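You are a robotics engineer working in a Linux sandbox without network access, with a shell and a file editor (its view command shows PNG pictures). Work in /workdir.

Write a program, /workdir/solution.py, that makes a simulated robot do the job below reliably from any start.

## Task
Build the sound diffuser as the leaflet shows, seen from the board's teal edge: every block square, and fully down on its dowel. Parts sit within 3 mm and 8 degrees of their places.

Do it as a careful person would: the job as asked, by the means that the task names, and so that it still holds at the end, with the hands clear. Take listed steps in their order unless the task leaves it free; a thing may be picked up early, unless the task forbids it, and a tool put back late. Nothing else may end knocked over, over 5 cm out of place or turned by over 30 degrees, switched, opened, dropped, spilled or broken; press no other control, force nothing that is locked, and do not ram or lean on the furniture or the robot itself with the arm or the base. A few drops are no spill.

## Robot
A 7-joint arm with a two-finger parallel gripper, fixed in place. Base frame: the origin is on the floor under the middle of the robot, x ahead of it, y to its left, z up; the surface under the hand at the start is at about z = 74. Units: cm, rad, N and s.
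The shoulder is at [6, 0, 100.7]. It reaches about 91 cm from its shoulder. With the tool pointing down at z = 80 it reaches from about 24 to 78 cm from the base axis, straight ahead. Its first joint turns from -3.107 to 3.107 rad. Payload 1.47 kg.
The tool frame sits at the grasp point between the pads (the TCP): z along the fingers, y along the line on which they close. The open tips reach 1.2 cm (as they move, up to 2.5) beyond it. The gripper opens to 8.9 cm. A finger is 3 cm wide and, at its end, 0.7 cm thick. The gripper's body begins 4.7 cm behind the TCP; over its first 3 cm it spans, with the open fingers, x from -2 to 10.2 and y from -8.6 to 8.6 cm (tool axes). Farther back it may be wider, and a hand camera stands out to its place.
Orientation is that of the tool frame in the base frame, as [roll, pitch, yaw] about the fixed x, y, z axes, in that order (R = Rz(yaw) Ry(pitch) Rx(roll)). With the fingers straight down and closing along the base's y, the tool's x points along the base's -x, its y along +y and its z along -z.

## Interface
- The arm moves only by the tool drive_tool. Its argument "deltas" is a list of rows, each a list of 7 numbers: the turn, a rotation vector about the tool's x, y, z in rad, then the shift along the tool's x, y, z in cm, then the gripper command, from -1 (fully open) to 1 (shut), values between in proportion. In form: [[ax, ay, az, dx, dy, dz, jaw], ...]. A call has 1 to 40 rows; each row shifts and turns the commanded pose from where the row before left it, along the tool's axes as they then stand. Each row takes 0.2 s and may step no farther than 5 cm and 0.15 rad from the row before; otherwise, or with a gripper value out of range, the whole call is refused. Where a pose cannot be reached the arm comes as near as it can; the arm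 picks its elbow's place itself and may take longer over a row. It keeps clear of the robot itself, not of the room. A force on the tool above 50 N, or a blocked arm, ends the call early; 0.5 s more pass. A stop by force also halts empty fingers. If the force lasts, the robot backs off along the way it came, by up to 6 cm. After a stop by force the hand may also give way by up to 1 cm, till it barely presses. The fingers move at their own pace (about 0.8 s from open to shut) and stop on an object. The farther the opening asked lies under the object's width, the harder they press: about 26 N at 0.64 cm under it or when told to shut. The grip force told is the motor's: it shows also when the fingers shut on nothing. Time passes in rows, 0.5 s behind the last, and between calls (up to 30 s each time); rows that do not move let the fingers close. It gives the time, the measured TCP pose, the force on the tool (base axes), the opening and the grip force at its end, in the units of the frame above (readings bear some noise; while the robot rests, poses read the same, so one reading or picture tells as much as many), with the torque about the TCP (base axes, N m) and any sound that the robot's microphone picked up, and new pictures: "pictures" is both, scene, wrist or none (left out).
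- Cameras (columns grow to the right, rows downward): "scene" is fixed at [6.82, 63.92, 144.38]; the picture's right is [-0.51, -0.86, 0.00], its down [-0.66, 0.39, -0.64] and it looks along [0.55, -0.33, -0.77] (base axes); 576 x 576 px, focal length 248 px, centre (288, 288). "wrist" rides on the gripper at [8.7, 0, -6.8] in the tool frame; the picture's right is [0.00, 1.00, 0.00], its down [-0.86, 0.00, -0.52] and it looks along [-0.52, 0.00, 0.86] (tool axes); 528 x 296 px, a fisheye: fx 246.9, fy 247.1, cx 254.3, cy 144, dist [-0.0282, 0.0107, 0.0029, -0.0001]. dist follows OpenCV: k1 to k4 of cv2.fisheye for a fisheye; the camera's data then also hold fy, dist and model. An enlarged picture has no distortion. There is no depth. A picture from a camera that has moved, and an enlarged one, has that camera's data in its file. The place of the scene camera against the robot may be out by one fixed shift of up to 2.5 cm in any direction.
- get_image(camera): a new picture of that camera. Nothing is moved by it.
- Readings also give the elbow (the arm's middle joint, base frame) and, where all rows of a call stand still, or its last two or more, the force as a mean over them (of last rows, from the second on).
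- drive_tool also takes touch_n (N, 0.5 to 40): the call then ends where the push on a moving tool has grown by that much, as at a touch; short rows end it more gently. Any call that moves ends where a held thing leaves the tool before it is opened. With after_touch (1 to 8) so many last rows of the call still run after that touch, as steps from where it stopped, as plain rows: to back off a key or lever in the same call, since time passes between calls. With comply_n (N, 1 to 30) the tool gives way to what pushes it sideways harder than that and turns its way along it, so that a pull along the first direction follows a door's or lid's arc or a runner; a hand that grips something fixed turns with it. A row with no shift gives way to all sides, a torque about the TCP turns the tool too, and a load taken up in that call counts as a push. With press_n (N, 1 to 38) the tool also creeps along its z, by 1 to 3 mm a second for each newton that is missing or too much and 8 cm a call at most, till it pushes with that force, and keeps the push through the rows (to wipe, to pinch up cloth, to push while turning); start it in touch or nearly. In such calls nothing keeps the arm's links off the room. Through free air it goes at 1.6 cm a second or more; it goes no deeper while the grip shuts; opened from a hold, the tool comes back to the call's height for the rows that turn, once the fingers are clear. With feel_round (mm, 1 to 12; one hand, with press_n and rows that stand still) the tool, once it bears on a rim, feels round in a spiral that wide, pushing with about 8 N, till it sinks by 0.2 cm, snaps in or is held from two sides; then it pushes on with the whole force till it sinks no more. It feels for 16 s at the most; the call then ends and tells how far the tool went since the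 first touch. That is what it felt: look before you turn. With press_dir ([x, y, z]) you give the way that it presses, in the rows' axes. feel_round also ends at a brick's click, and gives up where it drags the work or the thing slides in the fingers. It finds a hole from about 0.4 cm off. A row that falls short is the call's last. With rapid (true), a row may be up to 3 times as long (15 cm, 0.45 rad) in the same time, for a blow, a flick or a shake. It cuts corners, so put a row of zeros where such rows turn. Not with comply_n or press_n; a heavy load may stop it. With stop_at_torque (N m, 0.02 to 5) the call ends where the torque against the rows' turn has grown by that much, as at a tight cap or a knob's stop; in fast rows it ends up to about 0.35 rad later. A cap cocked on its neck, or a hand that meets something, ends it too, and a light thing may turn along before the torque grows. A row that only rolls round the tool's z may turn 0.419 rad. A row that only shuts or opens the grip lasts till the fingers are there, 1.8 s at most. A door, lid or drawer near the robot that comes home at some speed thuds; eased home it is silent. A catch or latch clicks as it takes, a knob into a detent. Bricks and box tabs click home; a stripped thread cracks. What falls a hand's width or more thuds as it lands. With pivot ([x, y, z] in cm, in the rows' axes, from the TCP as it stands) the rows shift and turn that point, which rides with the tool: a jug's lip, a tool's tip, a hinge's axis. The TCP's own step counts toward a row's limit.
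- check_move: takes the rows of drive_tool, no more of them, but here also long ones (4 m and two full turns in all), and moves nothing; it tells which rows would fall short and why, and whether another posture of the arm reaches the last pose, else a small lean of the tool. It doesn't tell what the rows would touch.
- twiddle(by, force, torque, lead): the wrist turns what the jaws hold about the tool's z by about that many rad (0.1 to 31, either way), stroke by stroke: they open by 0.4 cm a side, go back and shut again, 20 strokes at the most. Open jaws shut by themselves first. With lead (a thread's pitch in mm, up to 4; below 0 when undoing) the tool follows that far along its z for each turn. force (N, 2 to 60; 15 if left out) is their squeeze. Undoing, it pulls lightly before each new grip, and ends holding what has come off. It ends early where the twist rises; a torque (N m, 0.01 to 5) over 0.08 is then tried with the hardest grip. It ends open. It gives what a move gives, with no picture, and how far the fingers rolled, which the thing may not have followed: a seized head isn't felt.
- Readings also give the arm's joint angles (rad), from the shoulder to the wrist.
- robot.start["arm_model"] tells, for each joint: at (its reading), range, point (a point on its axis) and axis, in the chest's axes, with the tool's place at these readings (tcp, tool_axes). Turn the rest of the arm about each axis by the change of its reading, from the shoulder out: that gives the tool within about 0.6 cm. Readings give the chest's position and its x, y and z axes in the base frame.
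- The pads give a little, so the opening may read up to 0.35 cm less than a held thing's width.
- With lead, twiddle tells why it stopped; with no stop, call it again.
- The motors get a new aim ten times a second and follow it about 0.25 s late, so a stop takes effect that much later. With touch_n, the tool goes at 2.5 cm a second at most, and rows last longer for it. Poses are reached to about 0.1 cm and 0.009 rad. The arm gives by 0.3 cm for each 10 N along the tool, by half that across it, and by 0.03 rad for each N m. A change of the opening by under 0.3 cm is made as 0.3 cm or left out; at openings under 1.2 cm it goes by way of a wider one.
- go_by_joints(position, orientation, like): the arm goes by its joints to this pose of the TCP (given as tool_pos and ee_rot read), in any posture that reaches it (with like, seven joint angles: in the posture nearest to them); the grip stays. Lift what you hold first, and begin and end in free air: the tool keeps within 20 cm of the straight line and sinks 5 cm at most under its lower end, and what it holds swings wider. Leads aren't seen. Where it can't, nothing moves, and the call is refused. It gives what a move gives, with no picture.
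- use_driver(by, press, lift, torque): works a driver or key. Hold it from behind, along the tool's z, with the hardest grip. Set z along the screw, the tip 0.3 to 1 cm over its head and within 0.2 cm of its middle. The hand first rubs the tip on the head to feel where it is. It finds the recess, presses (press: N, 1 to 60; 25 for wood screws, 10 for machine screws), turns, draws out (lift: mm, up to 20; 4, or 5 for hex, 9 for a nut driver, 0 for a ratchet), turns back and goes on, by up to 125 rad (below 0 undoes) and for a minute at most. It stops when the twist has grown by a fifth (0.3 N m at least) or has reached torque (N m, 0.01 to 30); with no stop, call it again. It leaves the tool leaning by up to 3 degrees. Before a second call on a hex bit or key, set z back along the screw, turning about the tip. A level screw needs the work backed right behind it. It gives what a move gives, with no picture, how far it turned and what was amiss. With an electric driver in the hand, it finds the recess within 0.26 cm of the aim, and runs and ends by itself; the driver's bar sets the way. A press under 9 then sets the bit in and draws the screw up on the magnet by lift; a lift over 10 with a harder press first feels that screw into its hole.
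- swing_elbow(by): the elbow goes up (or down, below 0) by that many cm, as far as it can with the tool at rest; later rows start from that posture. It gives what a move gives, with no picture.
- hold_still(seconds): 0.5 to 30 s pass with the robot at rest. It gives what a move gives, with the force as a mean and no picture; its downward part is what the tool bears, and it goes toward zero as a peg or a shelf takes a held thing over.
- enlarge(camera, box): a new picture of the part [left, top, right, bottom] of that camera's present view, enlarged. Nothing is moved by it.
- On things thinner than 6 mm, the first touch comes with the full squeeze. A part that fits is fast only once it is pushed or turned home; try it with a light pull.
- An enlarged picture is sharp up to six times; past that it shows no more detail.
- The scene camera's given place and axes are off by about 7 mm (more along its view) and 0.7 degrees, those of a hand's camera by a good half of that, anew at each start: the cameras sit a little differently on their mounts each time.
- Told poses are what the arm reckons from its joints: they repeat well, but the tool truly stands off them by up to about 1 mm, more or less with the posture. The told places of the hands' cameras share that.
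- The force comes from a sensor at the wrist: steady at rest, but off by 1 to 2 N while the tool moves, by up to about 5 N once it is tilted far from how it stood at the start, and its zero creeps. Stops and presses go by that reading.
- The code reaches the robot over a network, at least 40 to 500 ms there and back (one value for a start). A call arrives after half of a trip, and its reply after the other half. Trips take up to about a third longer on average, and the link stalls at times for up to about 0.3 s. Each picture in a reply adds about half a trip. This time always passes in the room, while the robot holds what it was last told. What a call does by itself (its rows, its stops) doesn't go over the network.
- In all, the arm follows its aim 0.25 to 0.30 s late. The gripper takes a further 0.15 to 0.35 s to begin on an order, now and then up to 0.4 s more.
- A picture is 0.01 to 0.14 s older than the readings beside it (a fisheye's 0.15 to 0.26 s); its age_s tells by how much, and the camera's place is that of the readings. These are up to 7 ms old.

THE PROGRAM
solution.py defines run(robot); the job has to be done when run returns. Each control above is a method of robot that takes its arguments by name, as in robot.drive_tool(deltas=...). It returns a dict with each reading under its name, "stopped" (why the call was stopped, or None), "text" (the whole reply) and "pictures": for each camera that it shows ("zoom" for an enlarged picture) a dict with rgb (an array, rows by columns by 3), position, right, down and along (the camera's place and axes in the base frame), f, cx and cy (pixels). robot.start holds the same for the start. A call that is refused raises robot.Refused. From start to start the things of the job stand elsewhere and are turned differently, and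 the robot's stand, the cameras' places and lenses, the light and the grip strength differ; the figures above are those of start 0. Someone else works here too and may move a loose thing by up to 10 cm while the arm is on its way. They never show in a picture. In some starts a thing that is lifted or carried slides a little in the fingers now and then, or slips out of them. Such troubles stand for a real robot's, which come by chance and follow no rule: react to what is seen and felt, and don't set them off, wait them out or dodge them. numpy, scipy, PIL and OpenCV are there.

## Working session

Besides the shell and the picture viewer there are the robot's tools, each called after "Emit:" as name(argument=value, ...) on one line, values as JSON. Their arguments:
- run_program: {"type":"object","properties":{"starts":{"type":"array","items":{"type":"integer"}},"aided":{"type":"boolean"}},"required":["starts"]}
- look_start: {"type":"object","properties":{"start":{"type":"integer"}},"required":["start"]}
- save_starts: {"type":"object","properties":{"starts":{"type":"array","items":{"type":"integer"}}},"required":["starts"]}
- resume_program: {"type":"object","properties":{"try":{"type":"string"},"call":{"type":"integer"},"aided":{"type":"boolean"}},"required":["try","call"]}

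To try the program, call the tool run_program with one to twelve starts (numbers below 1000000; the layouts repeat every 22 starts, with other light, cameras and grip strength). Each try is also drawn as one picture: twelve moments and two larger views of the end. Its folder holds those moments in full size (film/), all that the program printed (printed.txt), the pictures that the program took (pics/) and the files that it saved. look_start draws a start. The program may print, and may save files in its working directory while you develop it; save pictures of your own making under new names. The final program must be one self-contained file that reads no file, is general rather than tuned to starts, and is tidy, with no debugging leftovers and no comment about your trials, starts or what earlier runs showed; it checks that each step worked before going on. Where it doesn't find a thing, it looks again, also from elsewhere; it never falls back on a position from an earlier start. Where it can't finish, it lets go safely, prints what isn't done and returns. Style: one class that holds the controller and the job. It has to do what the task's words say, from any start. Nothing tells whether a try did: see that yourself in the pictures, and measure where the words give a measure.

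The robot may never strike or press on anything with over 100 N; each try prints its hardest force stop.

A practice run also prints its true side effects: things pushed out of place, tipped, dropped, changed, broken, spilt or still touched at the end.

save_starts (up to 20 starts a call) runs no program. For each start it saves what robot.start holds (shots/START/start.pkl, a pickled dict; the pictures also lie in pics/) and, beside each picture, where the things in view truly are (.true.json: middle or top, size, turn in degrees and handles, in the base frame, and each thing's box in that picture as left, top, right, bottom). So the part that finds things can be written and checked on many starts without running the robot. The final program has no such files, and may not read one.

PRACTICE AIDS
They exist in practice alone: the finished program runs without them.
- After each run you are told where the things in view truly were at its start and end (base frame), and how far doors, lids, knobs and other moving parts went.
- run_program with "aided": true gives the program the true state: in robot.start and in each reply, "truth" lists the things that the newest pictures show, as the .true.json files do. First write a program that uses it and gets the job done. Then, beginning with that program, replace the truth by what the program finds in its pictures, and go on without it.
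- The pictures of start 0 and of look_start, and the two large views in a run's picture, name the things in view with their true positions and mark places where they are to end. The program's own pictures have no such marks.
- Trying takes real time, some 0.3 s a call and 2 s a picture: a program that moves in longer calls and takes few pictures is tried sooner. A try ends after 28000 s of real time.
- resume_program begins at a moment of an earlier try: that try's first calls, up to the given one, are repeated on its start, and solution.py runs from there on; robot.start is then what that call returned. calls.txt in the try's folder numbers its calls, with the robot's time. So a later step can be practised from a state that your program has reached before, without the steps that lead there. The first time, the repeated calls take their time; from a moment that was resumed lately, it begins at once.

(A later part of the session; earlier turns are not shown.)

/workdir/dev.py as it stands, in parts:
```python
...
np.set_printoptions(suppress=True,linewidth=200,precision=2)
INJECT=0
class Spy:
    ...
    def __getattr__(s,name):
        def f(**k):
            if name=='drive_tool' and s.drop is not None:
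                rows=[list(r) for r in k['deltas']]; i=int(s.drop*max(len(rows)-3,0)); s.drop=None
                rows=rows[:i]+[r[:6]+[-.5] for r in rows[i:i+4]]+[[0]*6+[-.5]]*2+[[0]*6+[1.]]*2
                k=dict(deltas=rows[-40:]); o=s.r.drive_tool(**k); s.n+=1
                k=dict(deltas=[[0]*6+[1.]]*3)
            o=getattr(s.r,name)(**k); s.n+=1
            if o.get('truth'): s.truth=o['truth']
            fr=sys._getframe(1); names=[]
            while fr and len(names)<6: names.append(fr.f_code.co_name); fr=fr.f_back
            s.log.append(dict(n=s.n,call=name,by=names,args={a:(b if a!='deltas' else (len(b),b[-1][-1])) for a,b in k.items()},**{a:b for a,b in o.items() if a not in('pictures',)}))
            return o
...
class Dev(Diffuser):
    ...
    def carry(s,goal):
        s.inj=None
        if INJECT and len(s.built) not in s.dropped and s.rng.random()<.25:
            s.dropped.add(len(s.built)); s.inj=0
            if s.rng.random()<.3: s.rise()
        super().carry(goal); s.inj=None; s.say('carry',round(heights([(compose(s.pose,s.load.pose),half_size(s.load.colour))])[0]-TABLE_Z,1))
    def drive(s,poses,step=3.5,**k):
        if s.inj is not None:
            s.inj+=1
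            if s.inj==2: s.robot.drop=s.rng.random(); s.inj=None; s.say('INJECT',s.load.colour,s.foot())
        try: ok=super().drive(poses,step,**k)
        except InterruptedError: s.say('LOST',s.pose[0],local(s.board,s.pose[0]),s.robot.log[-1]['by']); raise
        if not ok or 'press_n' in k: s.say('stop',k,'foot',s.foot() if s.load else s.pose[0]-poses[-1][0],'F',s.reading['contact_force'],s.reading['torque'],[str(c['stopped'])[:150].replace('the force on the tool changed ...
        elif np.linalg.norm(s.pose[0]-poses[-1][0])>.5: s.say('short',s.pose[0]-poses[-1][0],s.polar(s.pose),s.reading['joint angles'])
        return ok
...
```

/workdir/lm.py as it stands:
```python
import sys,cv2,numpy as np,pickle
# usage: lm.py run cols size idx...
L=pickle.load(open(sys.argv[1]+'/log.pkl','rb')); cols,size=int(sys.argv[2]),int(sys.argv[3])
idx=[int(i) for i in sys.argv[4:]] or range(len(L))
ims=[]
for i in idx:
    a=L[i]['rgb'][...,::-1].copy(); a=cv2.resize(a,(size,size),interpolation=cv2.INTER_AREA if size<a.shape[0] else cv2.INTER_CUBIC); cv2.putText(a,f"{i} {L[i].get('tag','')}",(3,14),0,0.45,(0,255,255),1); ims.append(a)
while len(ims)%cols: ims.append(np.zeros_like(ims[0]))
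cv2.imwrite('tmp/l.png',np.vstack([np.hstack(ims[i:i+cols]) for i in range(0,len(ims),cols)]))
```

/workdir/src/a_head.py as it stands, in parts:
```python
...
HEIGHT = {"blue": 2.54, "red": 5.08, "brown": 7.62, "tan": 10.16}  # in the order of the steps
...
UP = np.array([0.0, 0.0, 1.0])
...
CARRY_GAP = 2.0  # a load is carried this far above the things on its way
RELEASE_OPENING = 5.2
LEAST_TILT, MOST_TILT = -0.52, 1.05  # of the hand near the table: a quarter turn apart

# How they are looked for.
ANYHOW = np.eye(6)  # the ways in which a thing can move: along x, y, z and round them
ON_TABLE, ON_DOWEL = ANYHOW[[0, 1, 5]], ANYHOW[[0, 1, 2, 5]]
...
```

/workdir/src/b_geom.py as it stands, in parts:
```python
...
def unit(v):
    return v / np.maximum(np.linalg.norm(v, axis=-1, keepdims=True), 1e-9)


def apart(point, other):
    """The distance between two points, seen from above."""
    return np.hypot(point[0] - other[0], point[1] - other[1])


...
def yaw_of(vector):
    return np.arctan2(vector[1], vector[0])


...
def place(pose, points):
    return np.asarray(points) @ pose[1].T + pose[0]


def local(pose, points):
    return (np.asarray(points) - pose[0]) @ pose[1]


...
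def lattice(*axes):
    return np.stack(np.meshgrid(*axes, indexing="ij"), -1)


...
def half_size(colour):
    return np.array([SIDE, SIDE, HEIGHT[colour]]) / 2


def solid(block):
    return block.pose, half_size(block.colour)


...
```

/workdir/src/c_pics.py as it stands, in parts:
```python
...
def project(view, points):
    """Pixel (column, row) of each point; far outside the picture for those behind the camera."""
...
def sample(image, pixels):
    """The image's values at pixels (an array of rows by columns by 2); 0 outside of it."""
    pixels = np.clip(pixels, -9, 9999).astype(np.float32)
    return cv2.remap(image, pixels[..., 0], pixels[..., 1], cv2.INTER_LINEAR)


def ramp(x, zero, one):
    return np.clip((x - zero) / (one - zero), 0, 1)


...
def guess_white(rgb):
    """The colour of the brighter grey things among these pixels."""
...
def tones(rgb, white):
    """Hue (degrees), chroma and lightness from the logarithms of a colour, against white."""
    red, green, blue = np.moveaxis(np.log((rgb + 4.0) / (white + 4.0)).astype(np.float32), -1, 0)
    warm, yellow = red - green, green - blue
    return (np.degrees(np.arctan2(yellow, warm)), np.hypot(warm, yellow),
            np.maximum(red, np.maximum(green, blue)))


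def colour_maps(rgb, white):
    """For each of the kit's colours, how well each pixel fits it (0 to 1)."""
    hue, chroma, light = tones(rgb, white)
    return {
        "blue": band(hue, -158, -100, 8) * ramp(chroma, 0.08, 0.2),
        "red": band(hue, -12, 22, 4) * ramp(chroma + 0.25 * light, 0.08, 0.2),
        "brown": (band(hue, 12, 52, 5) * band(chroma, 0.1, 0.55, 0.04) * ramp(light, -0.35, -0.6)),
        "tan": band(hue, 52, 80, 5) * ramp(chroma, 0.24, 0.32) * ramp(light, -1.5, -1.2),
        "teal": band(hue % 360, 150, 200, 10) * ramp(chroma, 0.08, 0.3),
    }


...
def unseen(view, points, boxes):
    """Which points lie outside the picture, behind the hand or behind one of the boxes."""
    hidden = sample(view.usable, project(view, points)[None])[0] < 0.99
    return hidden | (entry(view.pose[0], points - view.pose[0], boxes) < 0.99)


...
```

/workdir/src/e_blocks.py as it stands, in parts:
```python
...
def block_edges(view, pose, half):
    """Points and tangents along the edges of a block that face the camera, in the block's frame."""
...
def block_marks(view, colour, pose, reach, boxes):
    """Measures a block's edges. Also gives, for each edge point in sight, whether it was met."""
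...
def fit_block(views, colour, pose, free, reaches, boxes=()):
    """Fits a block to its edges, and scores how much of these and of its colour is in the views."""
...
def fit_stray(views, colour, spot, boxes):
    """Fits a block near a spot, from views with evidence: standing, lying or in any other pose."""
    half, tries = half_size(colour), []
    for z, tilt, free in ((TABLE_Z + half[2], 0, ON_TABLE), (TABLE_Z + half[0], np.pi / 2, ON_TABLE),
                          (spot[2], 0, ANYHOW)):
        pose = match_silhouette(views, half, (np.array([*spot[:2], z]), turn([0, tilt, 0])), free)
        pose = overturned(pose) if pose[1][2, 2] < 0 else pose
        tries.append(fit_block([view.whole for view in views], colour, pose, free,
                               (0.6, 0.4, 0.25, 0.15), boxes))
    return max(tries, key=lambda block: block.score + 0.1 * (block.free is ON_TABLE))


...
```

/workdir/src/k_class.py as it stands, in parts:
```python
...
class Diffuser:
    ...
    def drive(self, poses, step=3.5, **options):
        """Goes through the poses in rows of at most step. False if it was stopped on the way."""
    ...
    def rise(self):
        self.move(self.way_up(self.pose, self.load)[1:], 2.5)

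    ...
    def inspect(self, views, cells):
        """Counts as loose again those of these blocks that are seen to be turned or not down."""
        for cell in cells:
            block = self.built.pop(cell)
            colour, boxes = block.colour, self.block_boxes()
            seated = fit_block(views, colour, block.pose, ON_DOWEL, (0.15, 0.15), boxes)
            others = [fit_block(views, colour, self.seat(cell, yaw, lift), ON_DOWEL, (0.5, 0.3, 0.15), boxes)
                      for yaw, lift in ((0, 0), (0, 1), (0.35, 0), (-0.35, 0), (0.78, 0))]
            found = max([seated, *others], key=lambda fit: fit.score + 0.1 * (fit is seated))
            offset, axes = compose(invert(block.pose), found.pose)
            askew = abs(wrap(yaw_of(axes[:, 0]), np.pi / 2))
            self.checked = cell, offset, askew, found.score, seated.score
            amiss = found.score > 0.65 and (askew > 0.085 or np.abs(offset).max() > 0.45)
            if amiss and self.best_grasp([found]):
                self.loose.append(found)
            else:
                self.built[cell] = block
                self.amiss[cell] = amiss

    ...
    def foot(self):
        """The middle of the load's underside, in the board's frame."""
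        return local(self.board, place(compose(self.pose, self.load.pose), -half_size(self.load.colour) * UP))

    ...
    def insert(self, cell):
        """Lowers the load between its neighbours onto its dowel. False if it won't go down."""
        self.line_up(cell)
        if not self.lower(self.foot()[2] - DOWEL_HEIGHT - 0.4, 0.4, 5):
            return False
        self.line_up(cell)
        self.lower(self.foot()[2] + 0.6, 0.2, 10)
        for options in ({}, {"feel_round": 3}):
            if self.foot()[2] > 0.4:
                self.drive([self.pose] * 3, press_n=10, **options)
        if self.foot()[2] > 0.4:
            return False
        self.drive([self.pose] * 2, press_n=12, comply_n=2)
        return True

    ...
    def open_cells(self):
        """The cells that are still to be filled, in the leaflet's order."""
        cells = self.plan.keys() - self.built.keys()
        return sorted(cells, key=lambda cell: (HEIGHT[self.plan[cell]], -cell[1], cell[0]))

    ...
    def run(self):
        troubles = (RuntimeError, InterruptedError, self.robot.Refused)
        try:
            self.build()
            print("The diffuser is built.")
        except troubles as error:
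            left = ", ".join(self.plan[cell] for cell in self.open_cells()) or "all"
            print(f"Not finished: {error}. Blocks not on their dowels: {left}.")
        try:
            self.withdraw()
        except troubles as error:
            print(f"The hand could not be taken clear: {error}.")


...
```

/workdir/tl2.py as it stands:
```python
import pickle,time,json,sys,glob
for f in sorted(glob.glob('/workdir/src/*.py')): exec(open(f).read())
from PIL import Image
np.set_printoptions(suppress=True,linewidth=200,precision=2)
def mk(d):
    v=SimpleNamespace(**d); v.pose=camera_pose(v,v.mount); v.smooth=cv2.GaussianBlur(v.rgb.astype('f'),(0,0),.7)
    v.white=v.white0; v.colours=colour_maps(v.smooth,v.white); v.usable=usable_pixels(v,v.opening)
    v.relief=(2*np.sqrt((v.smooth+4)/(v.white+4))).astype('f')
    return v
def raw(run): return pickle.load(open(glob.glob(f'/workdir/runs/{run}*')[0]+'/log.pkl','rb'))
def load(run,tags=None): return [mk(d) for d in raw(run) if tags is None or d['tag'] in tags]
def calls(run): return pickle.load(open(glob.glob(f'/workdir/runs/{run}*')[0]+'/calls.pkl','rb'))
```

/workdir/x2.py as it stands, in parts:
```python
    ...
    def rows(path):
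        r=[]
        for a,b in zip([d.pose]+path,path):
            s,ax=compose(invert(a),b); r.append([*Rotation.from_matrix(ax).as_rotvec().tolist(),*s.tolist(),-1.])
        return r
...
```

```bash
cd /workdir; sed -i 's/        if w\[2\]==.insert. and/        if w[2]=="short" and abs(nums[0])<.35 and abs(nums[1])<.35 and -.9<nums[2]<0: continue\n        if w[2]=="stop" and "press_n" in l and "feel" not in l and .8<nums[2]<1.2: continue\n        if w[2]=="stop" and "feel" in l and abs(nums[2])<.15: continue\n&/' tr.sh && ./tr.sh 015
```

```text
== 015_start0
30 t50 unfold None 
64 t94 survey 17 [] [0.68] 
73 t118 LOST [16.79 57.27 84.56] [-32.49 -8.74 9.07] ['drive', 'drive', 'move', 'carry', 'carry', 'set_on'] 
107 t181 unfold None 
113 t189 find_stray blue blue [17. 56.7 75.3] z[0. 0. 1.] sc0.99 flat 40s 
113 t189 survey 17 [] [0.68] 
123 t214 LOST [42.95 50.13 86.9] [-8.99 4.78 11.43] ['drive', 'drive', 'move', 'carry', 'carry', 'set_on'] 
157 t278 unfold None 
163 t286 find_stray blue blue [31.5 55.8 75.3] z[0. 0. 1.] sc0.93 flat 36s 
163 t286 survey 17 [] [0.68] 
189 t333 approach False blue [31.5 55.8 75.3] z[-0. -0. -1.] sc0.93 flat [1.76 0.92] 
202 t363 measure_load True [-0.08 0. 0.55] 8.6 
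225 t415 stop {'touch_n': 10} foot [8.36 2.11 0.39] F [0.9, -1.1, 0.5] [0.03, -0.07, -0.02] ['stopped in row 12: touch; the commanded pose now lies on the'] 
226 t417 stop {'press_n': 12, 'comply_n': 2} foot [8.34 2.15 0.35] F [0.2, -1.8, 10.2] [-0.02, 0.18, -0.03] [] 
230 t423 choose 2 blue [31.5 55.8 75.3] z[-0. -0. -1.] sc0.93 flat [62.1 1.12 78.16 -0.96 -0.52] o6.2 c32 1s 
238 t441 free_spot blue [18.2 53.2 76.] z[0.76 -0.65 -0.] sc0.00 flat 2s 
242 t451 measure_load True [0.3 0. 1.9] 30.0 
245 t460 stop {'touch_n': 5} foot [-29.89 -10.92 0.3] F [-0.7, -0.4, 0.1] [0.0, -0.11, 0.09] ['stopped in row 8: touch; the commanded pose now lies on the '] 
247 t465 choose 1 blue [18.2 53.2 76.] z[0.76 -0.65 -0.] sc0.00 flat [53.33 1.32 78.82 -2.22 -0.52] o6.9 c21 2s 
259 t494 measure_load True [-0.7 0. 2.31] 58.3 
266 t512 unfold None 
301 t579 measure_load True [-0.73 0. 0.57] 8.3 
319 t625 measure_load True [-0.15 0. 0.66] 31.6 
322 t634 stop {'touch_n': 5} foot [27.62 -16.68 -1.05] F [-0.6, -0.5, 0.4] [0.05, -0.04, 0.0] ['stopped in row 5: touch; the commanded pose now lies on the '] 
346 t679 stop {'touch_n': 10} foot [0.01 -6.16 0.2] F [-0.5, -0.6, 0.9] [0.11, -0.04, -0.01] ['stopped in row 12: touch; the commanded pose now lies on the'] 
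347 t681 stop {'press_n': 12, 'comply_n': 2} foot [0.01 -6.15 0.18] F [-1.0, -2.5, 11.0] [-0.06, 0.17, -0.1] [] 
477 t927 measure_load True [-0.35 0. 0.6] 8.6 
494 t961 measure_load True [-0.13 0. 0.94] -4.8 
504 t978 stop {'touch_n': 10} foot [8.3 -6.19 0.61] F [-0.7, -0.5, 0.3] [0.12, -0.07, -0.01] ['stopped in row 10: touch; the commanded pose now lies on the'] 
505 t980 stop {'press_n': 10} foot [8.31 -6.19 0.59] F [-3.2, -1.9, 9.1] [0.07, 0.06, -0.02] [] 
506 t997 stop {'press_n': 10, 'feel_round': 3} foot [8.36 -6.37 0.19] F [2.5, 1.6, 5.2] [0.14, -0.31, 0.0] [] 
507 t998 stop {'press_n': 12, 'comply_n': 2} foot [8.36 -6.37 0.18] F [-0.9, 0.3, 11.2] [0.06, -0.28, 0.0] [] 
672 t1282 measure_load True [-0.31 0. 1.07] -3.3 
756 t1431 unfold None 
759 t1435 inspect True (1, 3) [0.63 -0. 0.83] 0.4 0.56 0.56 
== 015_start19
74 t118 measure_load True [-0.08 -0. 0.84] -2.2 
149 t243 unfold None 
157 t260 unfold None 
163 t268 find_stray blue blue [31.3 58.1 75.3] z[0. 0. 1.] sc0.97 flat 42s 
168 t281 unfold None 
188 t316 LOST [47.28 36.03 83.18] [4.04 -2.19 7.73] ['rest', 'drive', 'drive', 'move', 'carry', 'carry'] 
223 t374 find_stray blue blue [40.7 33.2 76.7] z[0. -0.01 1.] sc0.95 free 28s 
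228 t390 unfold None 
237 t403 choose 0 blue [40.7 33.2 76.7] z[0. -0.01 1.] sc0.95 free [48.74 0.76 78.39 0.17 -0.] o6.2 c3 0s 
240 t408 approach False blue [40.7 33.2 76.7] z[-0.01 -0.01 -1.] sc0.95 free [2.03 0.9] 
241 t409 choose 2 blue [40.7 33.2 76.7] z[-0.01 -0.01 -1.] sc0.95 free [49.36 0.77 79.59 0.17 -0.52] o6.2 c31 1s 
249 t424 free_spot blue [38. 25. 76.] z[-0.41 0.91 0.] sc0.00 flat 3s 
253 t434 measure_load True [0.17 0. 1.97] 28.7 
256 t442 stop {'touch_n': 5} foot [6.51 -16.98 0.5] F [0.1, -0.1, 0.8] [-0.07, -0.03, -0.01] ['stopped in row 7: touch; the commanded pose now lies on the '] 
270 t470 measure_load True [-0.05 0. 0.69] 32.1 
273 t479 stop {'touch_n': 5} foot [-35.41 -13.16 -0.96] F [0.0, -0.5, 0.6] [0.01, 0.02, -0.01] ['stopped in row 5: touch; the commanded pose now lies on the '] 
300 t530 choose 1 blue [38. 25. 76.] z[-0.41 0.91 0.] sc0.00 flat [41.14 0.71 79.62 1.28 -0.52] o6.2 c22 1s 
312 t557 measure_load True [-0.22 0. 3.1] 63.5 
319 t575 unfold None 
378 t680 LOST [54.25 22.56 88.63] [18.48 -6.8 13.16] ['drive', 'drive', 'move', 'carry', 'carry', 'set_on'] 
415 t740 unfold None 
418 t744 find_stray red red [59.4 11.6 76.] z[0.89 -0.45 0.] sc0.96 flat 34s 
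423 t758 unfold None 
492 t877 measure_load True [-1.29 -0. 0.64] 34.4 
520 t934 choose 2 red [59.4 11.6 76.] z[0.89 -0.45 0.] sc0.96 flat [54.38 0.22 77.73 -0.68 0.3] o6.2 c26 1s 
526 t945 approach False red [59.4 11.5 76.] z[0.89 -0.46 0.] sc0.96 flat [-0.09 0.23] 
527 t947 choose 2 red [59.4 11.5 76.] z[0.89 -0.46 0.] sc0.96 flat [54.37 0.22 77.73 -0.69 0.3] o6.2 c26 1s 
535 t961 free_spot red [51.5 16.6 76.] z[0.94 0.34 -0.] sc0.00 flat 1s 
539 t967 measure_load True [-0.03 -0. -0.83] 72.7 
542 t974 stop {'touch_n': 5} foot [19.56 -15.29 0.54] F [-0.2, 0.1, 0.1] [-0.01, -0.03, -0.02] ['stopped in row 8: touch; the commanded pose now lies on the '] 
544 t978 choose 1 red [51.5 16.6 76.] z[0.94 0.34 -0.] sc0.00 flat [49.07 0.35 77.82 0. -0.52] o6.2 c14 1s 
556 t1000 measure_load True [0.38 0. -0.61] 60.3 
677 t1211 measure_load True [-1.15 0. 0.65] 17.5 
692 t1239 LOST [37.34 48.6 94.77] [-11.87 -0.39 19.33] ['drive', 'drive', 'move', 'carry', 'carry', 'set_on'] 
726 t1299 unfold None 
732 t1307 find_stray brown brown [36.4 51. 77.8] z[0. 0. 1.] sc0.94 flat 31s 
737 t1319 unfold None 
838 t1493 measure_load True [-0.15 -0. 0.67] -0.8 
848 t1512 stop {'touch_n': 10} foot [8.25 -2.12 0.41] F [-0.5, 0.0, 0.6] [0.01, -0.03, -0.01] ['stopped in row 11: touch; the commanded pose now lies on the'] 
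849 t1514 stop {'press_n': 10} foot [8.27 -2.09 0.4] F [-1.8, -2.3, 8.2] [0.03, 0.1, -0.07] [] 
850 t1515 stop {'press_n': 12, 'comply_n': 2} foot [8.29 -2.1 0.38] F [-2.1, -1.7, 10.0] [-0.06, -0.1, -0.04] [] 
864 t1535 LOST [76.46 21.57 86.87] [34.82 8.34 11.43] ['rest', 'drive', 'drive', 'move', 'carry', 'carry'] 
901 t1603 unfold None 
910 t1616 find_stray tan tan [76.5 22.1 79.1] z[0. 0. 1.] sc0.96 flat 43s 
915 t1630 unfold None 
936 t1663 measure_load True [-0.71 0. 0.55] 8.6 
974 t1730 unfold None 
980 t1737 inspect True (1, 3) [-0.22 -0.33 2.93] 0.8 0.73 0.73 
== 015_start2
24 t40 unfold None 
105 t180 find_stray blue blue [20.6 43.2 75.3] z[0. 0. 1.] sc0.99 flat 32s 
546 t1006 measure_load True [-0.68 0. 0.54] 8.7 
591 t1085 measure_load True [-1.33 -0. 0.6] 17.3 
627 t1154 unfold None 
== 015_start4
27 t46 unfold None 
160 t298 measure_load True [-0.1 -0. 0.59] 8.3 
515 t951 measure_load True [-1.32 -0. 0.61] 17.0 
551 t1020 unfold None 
557 t1028 inspect True (1, 3) [-0.27 0.33 1.74] 0.1 0.51 0.51 
== 015_start5
30 t54 unfold None 
76 t138 measure_load True [0.08 0. 1.34] 8.0 
80 t148 stop {'touch_n': 5} foot [-4.12 6.31 2.11] F [0.2, 0.2, -0.3] [-0.03, 0.02, 0.01] ['stopped in row 23: touch; the commanded pose now lies on the'] 
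80 t148 insert False 
84 t152 measure_load True [0.49 0. 1.2] 0.1 
88 t158 LOST [54.57 40.12 81.8] [-3.78 5.92 6.33] ['rest', 'drive', 'drive', 'lower', 'insert', 'f'] 
89 t160 short [-0.41 0.13 -0.97] [62.79 0.7 88.72 0.09 -0.] [0.492, 0.625, 0.281, 1.422, -0.183, 1.119, 0.016] 
122 t224 unfold None 
128 t233 find_stray blue blue [54.2 41.1 77.5] z[-0.24 0.31 0.92] sc0.97 free 36s 
128 t233 choose 0 blue [54.2 41.1 77.5] z[-0.24 0.31 0.92] sc0.97 free [63.38 0.71 79.66 -1.65 0.45] o6.2 c3 1s 
140 t259 measure_load True [-0.46 0. 0.95] 2.6 
217 t419 unfold None 
223 t428 find_stray blue blue [37.2 51.3 75.3] z[0. 0. 1.] sc0.97 flat 38s 
228 t441 unfold None 
279 t541 measure_load True [-0.17 -0. 0.59] 35.6 
282 t550 stop {'touch_n': 5} foot [27.2 -4.02 -0.87] F [-0.3, 0.1, -0.2] [-0.04, -0.05, -0.02] ['stopped in row 5: touch; the commanded pose now lies on the '] 
424 t834 measure_load True [-0.27 0. 0.59] 8.6 
531 t1052 stop {'touch_n': 10} foot [4.17 2.06 0.47] F [-0.7, -0.3, 0.3] [0.0, -0.06, 0.01] ['stopped in row 10: touch; the commanded pose now lies on the'] 
532 t1054 stop {'press_n': 10} foot [4.18 2.08 0.46] F [-4.5, -1.8, 8.9] [-0.11, 0.03, -0.01] [] 
533 t1071 stop {'press_n': 10, 'feel_round': 3} foot [4.29 2.08 0.4] F [0.0, 4.3, 4.5] [0.26, -0.1, -0.03] [] 
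533 t1071 insert False 
534 t1073 short [-0.05 -0.37 -0.56] [60.34 0.55 93.05 0.29 0.02] [0.524, 0.468, 0.028, 1.522, -0.01, 1.136, -0.283] 
537 t1076 measure_load True [-0.18 0. 0.7] 0.1 
537 t1076 follow_board [1.14 -2.05] -0.08 
565 t1126 measure_load True [-1.03 0. 0.6] 17.1 
626 t1242 short [0.05 0.03 0.6] [63.79 0.63 86.01 0.16 -0.] [0.567, 0.679, 0.089, 1.391, -0.065, 1.077, -0.119] 
666 t1318 LOST [59.61 9.31 95.81] [21.47 -12.32 20.3] ['drive', 'drive', 'move', 'carry', 'carry', 'set_on'] 
706 t1399 unfold None 
712 t1407 find_stray tan tan [56.9 14.9 76.8] z[-0.41 0.9 0.17] sc0.98 free 45s 
717 t1422 unfold None 
738 t1462 measure_load True [-0.66 0. 0.54] 8.5 
768 t1523 choose 2 tan [56.9 14.9 76.8] z[-0.41 0.9 0.17] sc0.98 free [53.01 0.28 78.26 -1.42 0.] o6.2 c25 0s 
776 t1541 free_spot tan [58. 4.9 76.] z[-1. -0.09 -0.] sc0.00 flat 1s 
780 t1548 measure_load True [0.05 -0. -3.64] -80.4 
783 t1556 stop {'touch_n': 5} foot [26.73 -12.56 0.49] F [-0.5, 0.1, 0.3] [-0.04, -0.25, 0.02] ['stopped in row 7: touch; the commanded pose now lies on the '] 
785 t1561 choose 2 tan [58. 4.9 76.] z[-1. -0.09 -0.] sc0.00 flat [52.27 0.09 77.39 0. 0.] o6.2 c173 0s 
791 t1571 approach False tan [58. 4.9 76.] z[0.99 0.1 0.] sc0.00 flat [0.1 -0.25] 
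792 t1574 choose 1 tan [58. 4.9 76.] z[0.99 0.1 0.] sc0.00 flat [52.92 0.09 77.82 0.01 -0.52] o6.2 c13 0s 
798 t1584 approach False tan [58.1 4.9 76.] z[-1. -0.1 -0.] sc0.00 flat [0.59 0.61] 
799 t1587 choose 1 tan [58.1 4.9 76.] z[-1. -0.1 -0.] sc0.00 flat [51.17 0.09 77.49 0.01 1.05] o6.2 c14 0s 
811 t1612 measure_load True [-0.71 0. -3.38] -30.0 
834 t1659 stop {'touch_n': 10} foot [-8.27 -6.18 0.27] F [-1.1, 0.0, -0.1] [-0.05, -0.13, 0.0] ['stopped in row 11: touch; the commanded pose now lies on the'] 
835 t1661 stop {'press_n': 12, 'comply_n': 2} foot [-8.28 -6.17 0.27] F [-0.7, -0.4, 7.4] [-0.06, -0.38, 0.03] [] 
847 t1682 unfold None 
== 015_start7
83 t128 short [-0.35 -0.11 -0.58] [51.85 0.19 89.08 -0.19 0.] [0.663, 0.272, -0.506, 1.965, 0.164, 0.941, 0.073] 
127 t213 stop {'press_n': 10} foot [4.11 -2.08 0.56] F [0.0, 0.1, -0.2] [-0.02, 0.05, -0.01] [] 
146 t261 measure_load True [-0.18 0. 0.74] 43.6 
149 t270 stop {'touch_n': 5} foot [-25.95 -2.97 -0.78] F [0.0, 0.2, 0.2] [0.0, 0.02, -0.02] ['stopped in row 5: touch; the commanded pose now lies on the '] 
170 t310 stop {'press_n': 10} foot [-0.05 -6.19 0.24] F [0.0, -0.1, -0.2] [0.01, 0.01, 0.0] [] 
177 t322 unfold None 
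514 t922 measure_load True [-2.02 0. 0.47] 25.8 
== 015_start8
73 t110 LOST [50.99 37.16 81.99] [-4.16 6.28 6.54] ['rest', 'drive', 'drive', 'move', 'carry', 'carry'] 
110 t171 unfold None 
113 t176 find_stray blue blue [50.3 35.6 77.4] z[-0.28 -0.32 0.91] sc0.95 free 37s 
113 t176 choose 0 blue [50.3 35.6 77.4] z[-0.28 -0.32 0.91] sc0.95 free [56.34 0.68 79.63 0.18 0.45] o6.2 c2 1s 
125 t198 measure_load True [-0.51 -0. 0.96] 0.8 
136 t214 stop {'press_n': 10} foot [-4.12 6.15 0.18] F [-0.8, -0.8, -0.6] [0.03, -0.03, -0.02] [] 
287 t480 unfold None 
293 t488 find_stray red red [42.7 49.1 76.5] z[0. 0. 1.] sc0.97 flat 35s 
298 t500 unfold None 
476 t811 measure_load True [-0.31 0. 1.18] -3.2 
485 t827 stop {'press_n': 12, 'comply_n': 2} foot [4.16 2. 0.15] F [-2.1, -2.6, 9.6] [0.07, 0.12, -0.03] [] 
489 t832 inspect True (3, 2) [0.09 -0.38 0.13] 0.6 0.59 0.59 
501 t851 measure_load True [-0.45 -0. 0.5] 8.6 
547 t924 LOST [32.27 37.81 93.16] [-17.98 -6.6 17.68] ['drive', 'drive', 'move', 'carry', 'carry', 'set_on'] 
582 t982 find_stray tan tan [25.3 24.9 76.] z[0.26 -0.97 0.] sc0.96 flat 25s 
590 t999 unfold None 
636 t1073 LOST [78.07 8.6 86.83] [35.07 5.21 11.39] ['rest', 'drive', 'drive', 'move', 'carry', 'carry'] 
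670 t1128 unfold None 
676 t1137 find_stray tan tan [78.1 8.9 79.1] z[0. 0. 1.] sc0.52 flat 35s 
676 t1137 survey 17 [] [0.52] 
681 t1152 unfold None 
690 t1166 inspect True (1, 3) [-0.64 0.42 -3.51] 0.6 0.86 0.86 
702 t1185 measure_load True [-0.6 -0. 0.58] 8.3 
744 t1257 measure_load True [-0.7 0. 0.56] 8.6 
780 t1314 choose 2 tan [25.3 24.9 76.] z[0.25 -0.97 0.] sc0.96 flat [31.57 0.91 77.39 0.91 0.] o6.2 c23 0s 
786 t1324 approach False tan [25.3 24.8 76.] z[-0.26 0.97 -0.] sc0.96 flat [0.29 -0.27] 
787 t1326 choose 1 tan [25.3 24.8 76.] z[-0.26 0.97 -0.] sc0.96 flat [31.82 0.93 77.82 0.91 -0.52] o6.2 c13 0s 
793 t1336 approach False tan [25.2 24.9 76.] z[0.26 -0.97 0.] sc0.96 flat [0.5 0.65] 
794 t1338 choose 1 tan [25.2 24.9 76.] z[0.26 -0.97 0.] sc0.96 flat [31.06 0.9 77.82 -2.21 -0.52] o6.2 c14 0s 
807 t1368 measure_load True [0.29 -0. -3.2] 60.6 
814 t1386 unfold None 
850 t1442 unfold None 
== 015_start9
193 t366 stop {'press_n': 12, 'comply_n': 2} foot [4.18 6.3 0.16] F [-1.0, -0.5, 10.0] [-0.26, -0.01, 0.1] [] 
282 t545 measure_load True [-0.59 -0. 0.76] 17.1 
306 t597 stop {'press_n': 12, 'comply_n': 2} foot [8.36 -6.2 0.15] F [-0.6, -2.3, 9.0] [-0.01, -0.12, -0.07] [] 
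400 t772 measure_load True [-0.61 0. 0.85] 7.6 
538 t1042 unfold None 
544 t1050 inspect True (1, 3) [-1.32 -0.25 14.26] 1.6 0.77 0.66 
```

View /workdir/runs/015_start9/film.png

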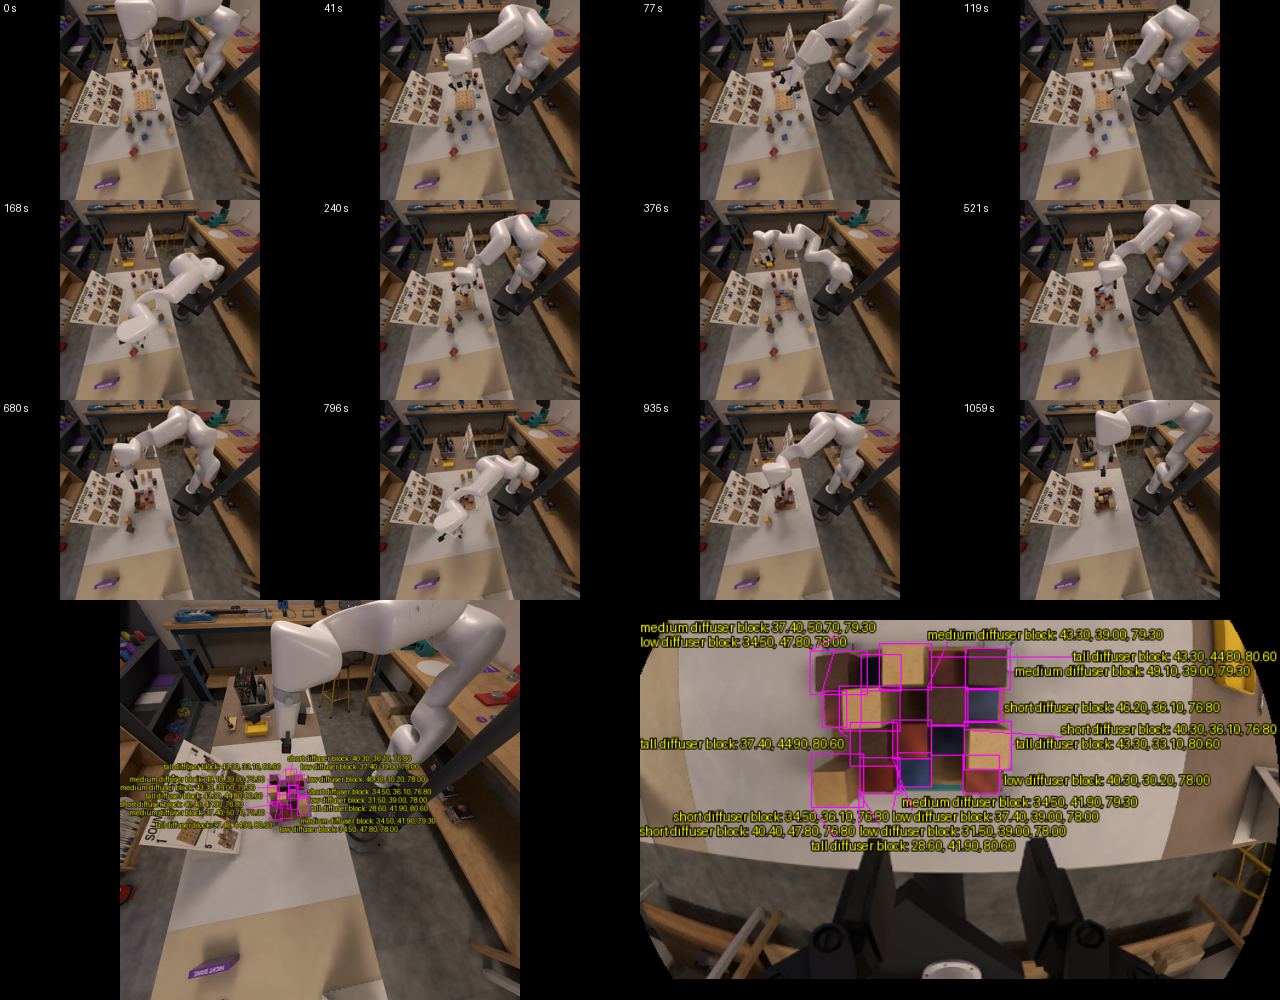

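```bash
cd /workdir && export OMP_NUM_THREADS=1 && python3 - <<'P'
from tl2 import *
L=raw('015_start8')
print([(i,d['n'],d['tag']) for i,d in enumerate(L) if d['n']>630 and d['n']<700])
ix=[i for i,d in enumerate(L) if 660<d['n']<677 and 'stray' in d['tag']]
import os; os.system('python3 lm.py runs/015_start8 4 400 '+' '.join(map(str,ix)))
P
```

```text
[(129, 632, 'approach'), (130, 641, 'survey'), (131, 644, 'survey'), (132, 647, 'survey'), (133, 650, 'survey'), (134, 653, 'survey'), (135, 656, 'survey'), (136, 659, 'survey'), (137, 662, 'survey'), (138, 665, 'look_round_find_stray'), (139, 668, 'look_round_find_stray'), (140, 673, 'look_round_find_stray'), (141, 676, 'look_round_find_stray'), (142, 679, 'look_round_review'), (143, 684, 'look_round_review'), (144, 687, 'look_round_review'), (145, 690, 'look_round_review'), (146, 693, 'approach'), (147, 696, 'approach')]
```

View /workdir/tmp/l.png

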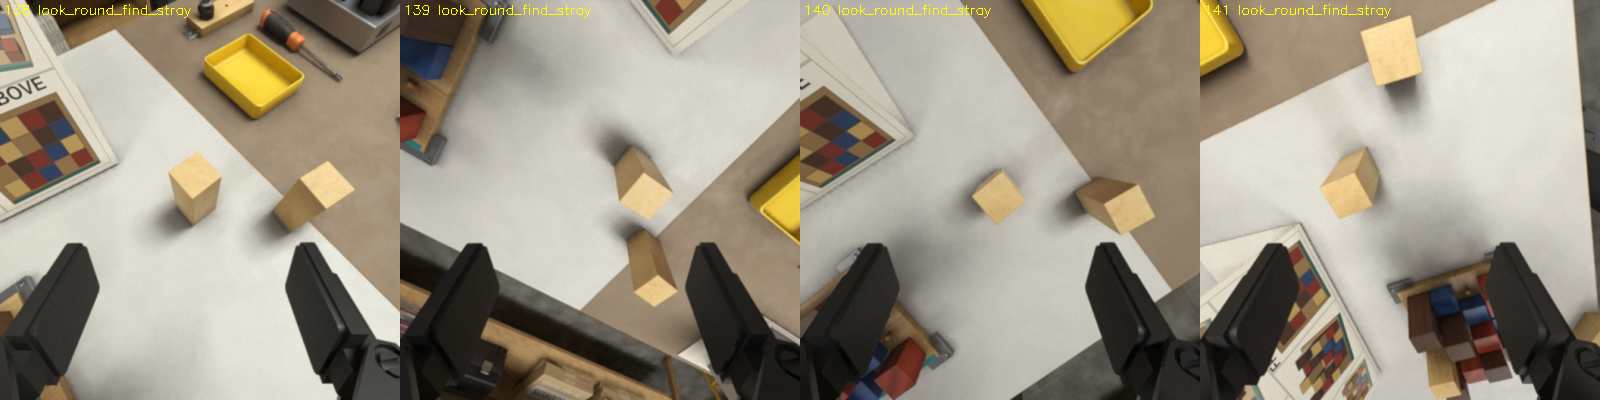

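```bash
cd /workdir && export OMP_NUM_THREADS=1 && cat > t_c.py <<'P'
from tl2 import *
import sys
# tones of block faces in close views, by run
for d in sorted(sum([glob.glob(f'runs/{r}*') for r in sys.argv[1:]],[])):
    run=d.split('/')[-1]; L=[x for x in pickle.load(open(d+'/log.pkl','rb')) if x['tag'] in('approach','look_round_find_stray')]
    S={c:{'top':[],'side':[]} for c in HEIGHT}
    for x in L[::2]:
        v=mk(x); T=tones(v.smooth,v.white)
        for b in v.loose:
            if b.pose[1][2,2]<.99 or apart(b.pose[0],v.hand[0])>14: continue
            h=half_size(b.colour); eye=local(b.pose,v.pose[0]); boxes=[solid(o) for o in [*v.loose,*v.built.values()] if o is not b]
            for ax in range(3):
                s=np.sign(eye[ax]); n=np.eye(3)[ax]*s
                if unit(eye-n*h)@n<.25: continue
                g=np.roll(lattice([-.5,0,.5],[-.5,0,.5],[s]).reshape(-1,3),ax+1,1)*h
                p=place(b.pose,g*1.01); ok=~unseen(v,p,boxes)
                if ok.sum()<5: continue
                px=project(v,p[ok])[None]
                S[b.colour]['top' if ax==2 else 'side'].append([np.median(sample(t,px)) for t in (*T,v.colours[b.colour])])
    print(run,'white',L[0]['white0'])
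    for c in HEIGHT:
        o=''
        for k in('top','side'):
            a=np.array(S[c][k]); q=np.percentile(a,[10,90],axis=0)
            o+='  %s h%.0f..%.0f c%.2f..%.2f l%.1f..%.1f fit%.2f'%(k,*q[:,0],*q[:,1],*q[:,2],a[:,3].mean())
        print('  ',c.ljust(5),o)
P
python3 t_c.py 015
```

```text
015_start0 white [189. 174. 160.]
   blue    top h-128..-123 c0.47..0.58 l-1.0..-0.3 fit1.00  side h-122..-115 c0.26..0.47 l-1.1..-0.8 fit0.94
   red     top h9..17 c0.52..0.86 l-1.2..-0.5 fit1.00  side h11..13 c0.51..0.67 l-1.3..-0.8 fit0.98
   brown   top h26..37 c0.18..0.38 l-1.6..-0.7 fit1.00  side h20..35 c0.16..0.35 l-1.4..-1.0 fit0.96
   tan     top h64..67 c0.36..0.45 l-0.9..-0.1 fit1.00  side h58..64 c0.30..0.43 l-0.7..-0.3 fit0.90
015_start19 white [155. 143. 128.]
   blue    top h-127..-121 c0.47..0.59 l-0.3..-0.2 fit1.00  side h-120..-113 c0.36..0.41 l-0.9..-0.6 fit1.00
   red     top h8..13 c0.56..0.80 l-0.3..-0.2 fit1.00  side h6..14 c0.36..0.70 l-1.1..-0.5 fit0.81
   brown   top h22..33 c0.20..0.37 l-0.8..-0.7 fit0.99  side h16..34 c0.13..0.35 l-1.3..-0.9 fit0.90
   tan     top h63..67 c0.31..0.41 l-0.3..0.1 fit0.91  side h55..64 c0.30..0.42 l-0.5..-0.1 fit0.90
015_start2 white [187. 166. 149.]
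   blue    top h-127..-121 c0.41..0.58 l-0.4..-0.2 fit1.00  side h-125..-120 c0.41..0.51 l-0.9..-0.6 fit1.00
   red     top h8..14 c0.51..0.79 l-1.0..-0.3 fit0.93  side h9..15 c0.49..0.75 l-1.2..-0.8 fit1.00
   brown   top h21..33 c0.13..0.34 l-1.2..-0.6 fit0.90  side h19..34 c0.17..0.37 l-1.6..-1.0 fit0.93
   tan     top h64..65 c0.36..0.43 l-0.7..-0.1 fit1.00  side h58..65 c0.28..0.44 l-0.5..-0.3 fit0.82
015_start4 white [198. 176. 153.]
   blue    top h-126..-122 c0.48..0.56 l-0.3..-0.2 fit1.00  side h-119..-115 c0.32..0.44 l-0.8..-0.7 fit1.00
   red     top h9..16 c0.59..0.84 l-0.4..-0.1 fit1.00  side h8..13 c0.49..0.69 l-0.9..-0.6 fit1.00
   brown   top h23..35 c0.18..0.36 l-1.1..-0.6 fit0.98  side h12..32 c0.12..0.24 l-1.4..-1.0 fit0.80
   tan     top h64..67 c0.30..0.40 l-0.2..0.2 fit0.94  side h58..64 c0.33..0.40 l-0.6..-0.2 fit0.95
015_start5 white [151. 139. 128.]
   blue    top h-126..-122 c0.44..0.54 l-0.4..-0.2 fit1.00  side h-119..-114 c0.32..0.42 l-1.1..-0.7 fit1.00
   red     top h7..13 c0.46..0.80 l-0.4..-0.2 fit1.00  side h9..13 c0.43..0.66 l-0.9..-0.6 fit1.00
   brown   top h26..35 c0.18..0.38 l-1.0..-0.7 fit0.99  side h17..31 c0.14..0.32 l-1.3..-1.0 fit0.94
   tan     top h64..67 c0.34..0.40 l-0.2..0.0 fit0.98  side h58..66 c0.29..0.43 l-0.5..-0.1 fit0.89
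015_start7 white [209. 191. 177.]
   blue    top h-126..-124 c0.49..0.57 l-0.4..-0.2 fit1.00  side h-119..-115 c0.34..0.40 l-1.1..-0.7 fit1.00
   red     top h8..12 c0.56..0.76 l-0.4..-0.2 fit1.00  side h5..15 c0.34..0.66 l-0.9..-0.7 fit0.68
   brown   top h26..34 c0.22..0.36 l-1.1..-0.8 fit0.97  side h16..28 c0.14..0.26 l-1.3..-1.0 fit0.87
   tan     top h64..68 c0.32..0.38 l-0.3..0.0 fit0.90  side h58..65 c0.29..0.38 l-0.5..-0.3 fit0.90
015_start8 white [213. 207. 195.]
   blue    top h-127..-123 c0.46..0.59 l-0.3..-0.3 fit1.00  side h-119..-113 c0.31..0.40 l-0.9..-0.7 fit1.00
   red     top h9..14 c0.58..0.80 l-0.4..-0.2 fit1.00  side h6..12 c0.41..0.62 l-0.9..-0.7 fit0.95
   brown   top h26..34 c0.25..0.36 l-1.0..-0.8 fit1.00  side h8..27 c0.12..0.20 l-1.3..-1.0 fit0.77
   tan     top h63..68 c0.28..0.42 l-0.9..0.1 fit0.86  side h55..63 c0.29..0.38 l-0.7..-0.3 fit0.85
015_start9 white [154. 140. 128.]
   blue    top h-127..-125 c0.54..0.59 l-0.5..-0.2 fit1.00  side h-121..-112 c0.23..0.50 l-1.0..-0.7 fit0.99
   red     top h9..14 c0.59..0.83 l-0.4..-0.2 fit1.00  side h9..15 c0.45..0.74 l-0.9..-0.5 fit0.98
   brown   top h22..33 c0.15..0.35 l-1.0..-0.6 fit0.97  side h13..33 c0.16..0.37 l-1.2..-0.9 fit0.83
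   tan     top h63..66 c0.35..0.43 l-0.3..0.1 fit0.98  side h58..64 c0.33..0.44 l-0.5..-0.3 fit0.98
```

```bash
cd /workdir && export OMP_NUM_THREADS=1 && python3 - <<'P'
from tl2 import *
L=raw('015_start8'); V=[mk(L[i]) for i in (138,139,140,141)]
b=[b for b in L[142]['loose'] if apart(b.pose[0],[78.1,8.9])<1][0]
ims=[]
for v in V:
    T=tones(v.smooth,v.white); p=project(v,b.pose[0]+5.08*UP)[None,None]
    print([float(sample(t,p)) for t in T],sample(v.smooth,p),v.white, guess_white(v.rgb), block_marks(v,'tan',b.pose,.15,[])[1].mean())
    ims.append(cv2.resize((v.colours['tan']*255).astype('u1'),(400,400)))
cv2.imwrite('tmp/l.png',np.hstack(ims))
P
```

```text
[69.51268768310547, 0.3069154620170593, 0.14271289110183716] [[[246.29 214.58 150.64]]] [213. 207. 195.] [224. 222. 209.] 0.6470588235294118
[68.35225677490234, 0.2441454976797104, 0.10745152086019516] [[[237.62 210.7  157.38]]] [213. 207. 195.] [214. 210. 199.] 0.48936170212765956
[67.53858947753906, 0.3176923394203186, 0.004758079536259174] [[[214.04 183.77 128.04]]] [213. 207. 195.] [198. 193. 182.] 0.6176470588235294
[68.2225570678711, 0.3477793335914612, 0.09906961023807526] [[[235.6  200.78 135.83]]] [213. 207. 195.] [228. 224. 212.] 0.5980392156862745<stdin>:7: DeprecationWarning: Conversion of an array with ndim > 0 to a scalar is deprecated, and will error in future. Ensure you extract a single element from your array before performing this operation. (Deprecated NumPy 1.25.)
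```

View /workdir/tmp/l.png

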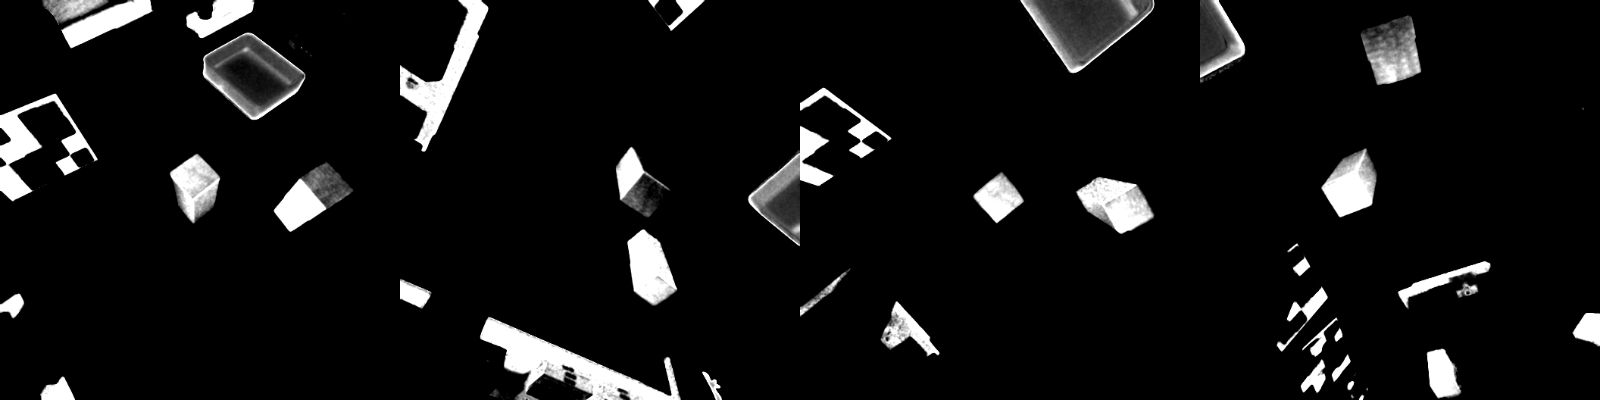

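```bash
cd /workdir && export OMP_NUM_THREADS=1 && python3 - <<'P'
from tl2 import *
L=raw('015_start8'); V=[mk(L[i]) for i in (138,139,140,141)]
b=[b for b in L[142]['loose'] if apart(b.pose[0],[78.1,8.9])<1][0]
ims=[]
f=fit_block(V,'tan',b.pose,ON_TABLE,(.8,.6,.3,.15)); print(b.pose[0],np.degrees(yaw_of(b.pose[1][:,0])),b.score,f.pose[0],np.degrees(yaw_of(f.pose[1][:,0])),f.score)
g=fit_block(V,'tan',b.pose,ANYHOW,(.8,.6,.3,.15)); print(g.pose,g.score)
for w in V:
    im=cv2.resize(w.rgb,None,fx=3,fy=3,interpolation=cv2.INTER_CUBIC)[...,::-1].copy()
    for pose,col in ((b.pose,(0,255,0)),(f.pose,(255,0,0))):
        p,t=block_edges(w,pose,half_size(b.colour)); p=place(pose,p)
        for q in project(w,p): cv2.circle(im,tuple(((q+.5)*3-.5).round().astype(int)),1,col,-1)
    x,y=((project(w,b.pose[0])+.5)*3).astype(int)
    ims.append(im[y-200:y+200,x-200:x+200])
cv2.imwrite('tmp/l.png',np.hstack(ims))
P
```

```text
[78.05  8.88 79.08] 126.95351625518323 0.5177519246528709 [78.1   8.73 79.08] 136.18083819744245 0.8560463956424168
(array([78.1 ,  8.74, 79.04]), array([[-0.72, -0.69, -0.  ],
       [ 0.69, -0.72, -0.  ],
       [-0.  , -0.  ,  1.  ]])) 0.8520737314710811
```

View /workdir/tmp/l.png

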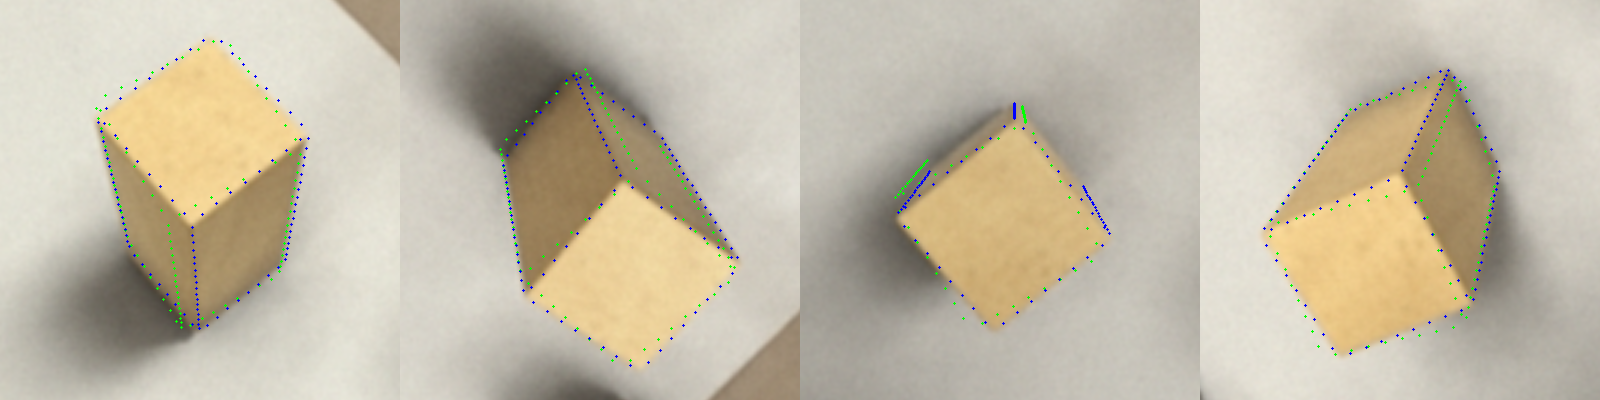

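```bash
cd /workdir && python3 - <<'P'
import re
def sub(p,a,b):
    s=open(p).read(); assert s.count(a)==1,(p,a,s.count(a)); open(p,'w').write(s.replace(a,b))
sub('src/c_pics.py','''    hue, chroma, light = tones(rgb, white)
    return {''','''    hue, chroma, light = tones(rgb, white)
    glare = 0.1 * ramp(light, -0.1, 0.15)  # the brightest faces look paler than they are
    return {''')
sub('src/c_pics.py','ramp(chroma, 0.24, 0.32)','ramp(chroma + glare, 0.24, 0.32)')
sub('src/e_blocks.py','(0.6, 0.4, 0.25, 0.15), boxes))','(0.7, 0.6, 0.5, 0.4, 0.25, 0.15), boxes))')
sub('src/k_class.py','fit.score + 0.1 * (fit is seated)','fit.score + 0.2 * (fit is seated)')
sub('src/k_class.py','''            if self.foot()[2] > 0.4:
                self.drive([self.pose] * 3, press_n=10, **options)
        if self.foot()[2] > 0.4:''','''            if self.foot()[2] > SEATED:
                self.drive([self.pose] * 3, press_n=10, **options)
        if self.foot()[2] > SEATED:''')
sub('src/a_head.py','RELEASE_OPENING = 5.2\n','RELEASE_OPENING = 5.2\nSEATED = 0.55  # a foot that bears higher than this above the board is caught on its dowel\n')
sub('src/k_class.py','''            left = ", ".join(self.plan[cell] for cell in self.open_cells()) or "all"
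            print(f"Not finished: {error}. Blocks not on their dowels: {left}.")''','''            left = [self.plan[cell] for cell in self.open_cells()] if self.plan else ["all"]
            print(f"Not finished: {error}. Blocks still to be set: {', '.join(left) or 'none'}.")''')
sub('dev.py','INJECT=0','INJECT=1')
sub('dev.py',"if INJECT and len(s.built) not in s.dropped and s.rng.random()<.25:","if INJECT and len(s.built)>=7 and len(s.dropped)<3 and len(s.built) not in s.dropped and sys._getframe(1).f_code.co_name=='set_on' and s.rng.random()<.3:")
sub('dev.py',"            if s.rng.random()<.3: s.rise()\n","")
sub('dev.py',"s.robot.drop=s.rng.random();","s.robot.drop=.55+.45*s.rng.random();")
sub('dev.py',"""rows=rows[:i]+[r[:6]+[-.5] for r in rows[i:i+4]]+[[0]*6+[-.5]]*2+[[0]*6+[1.]]*2""","""rows=rows[:i]+[r[:6]+[-.25] for r in rows[i:i+3]]+[[0]*6+[-.25]]*3+[[0]*6+[1.]]*2""")
P
./mk.sh
```

```text
1527 solution.py
```

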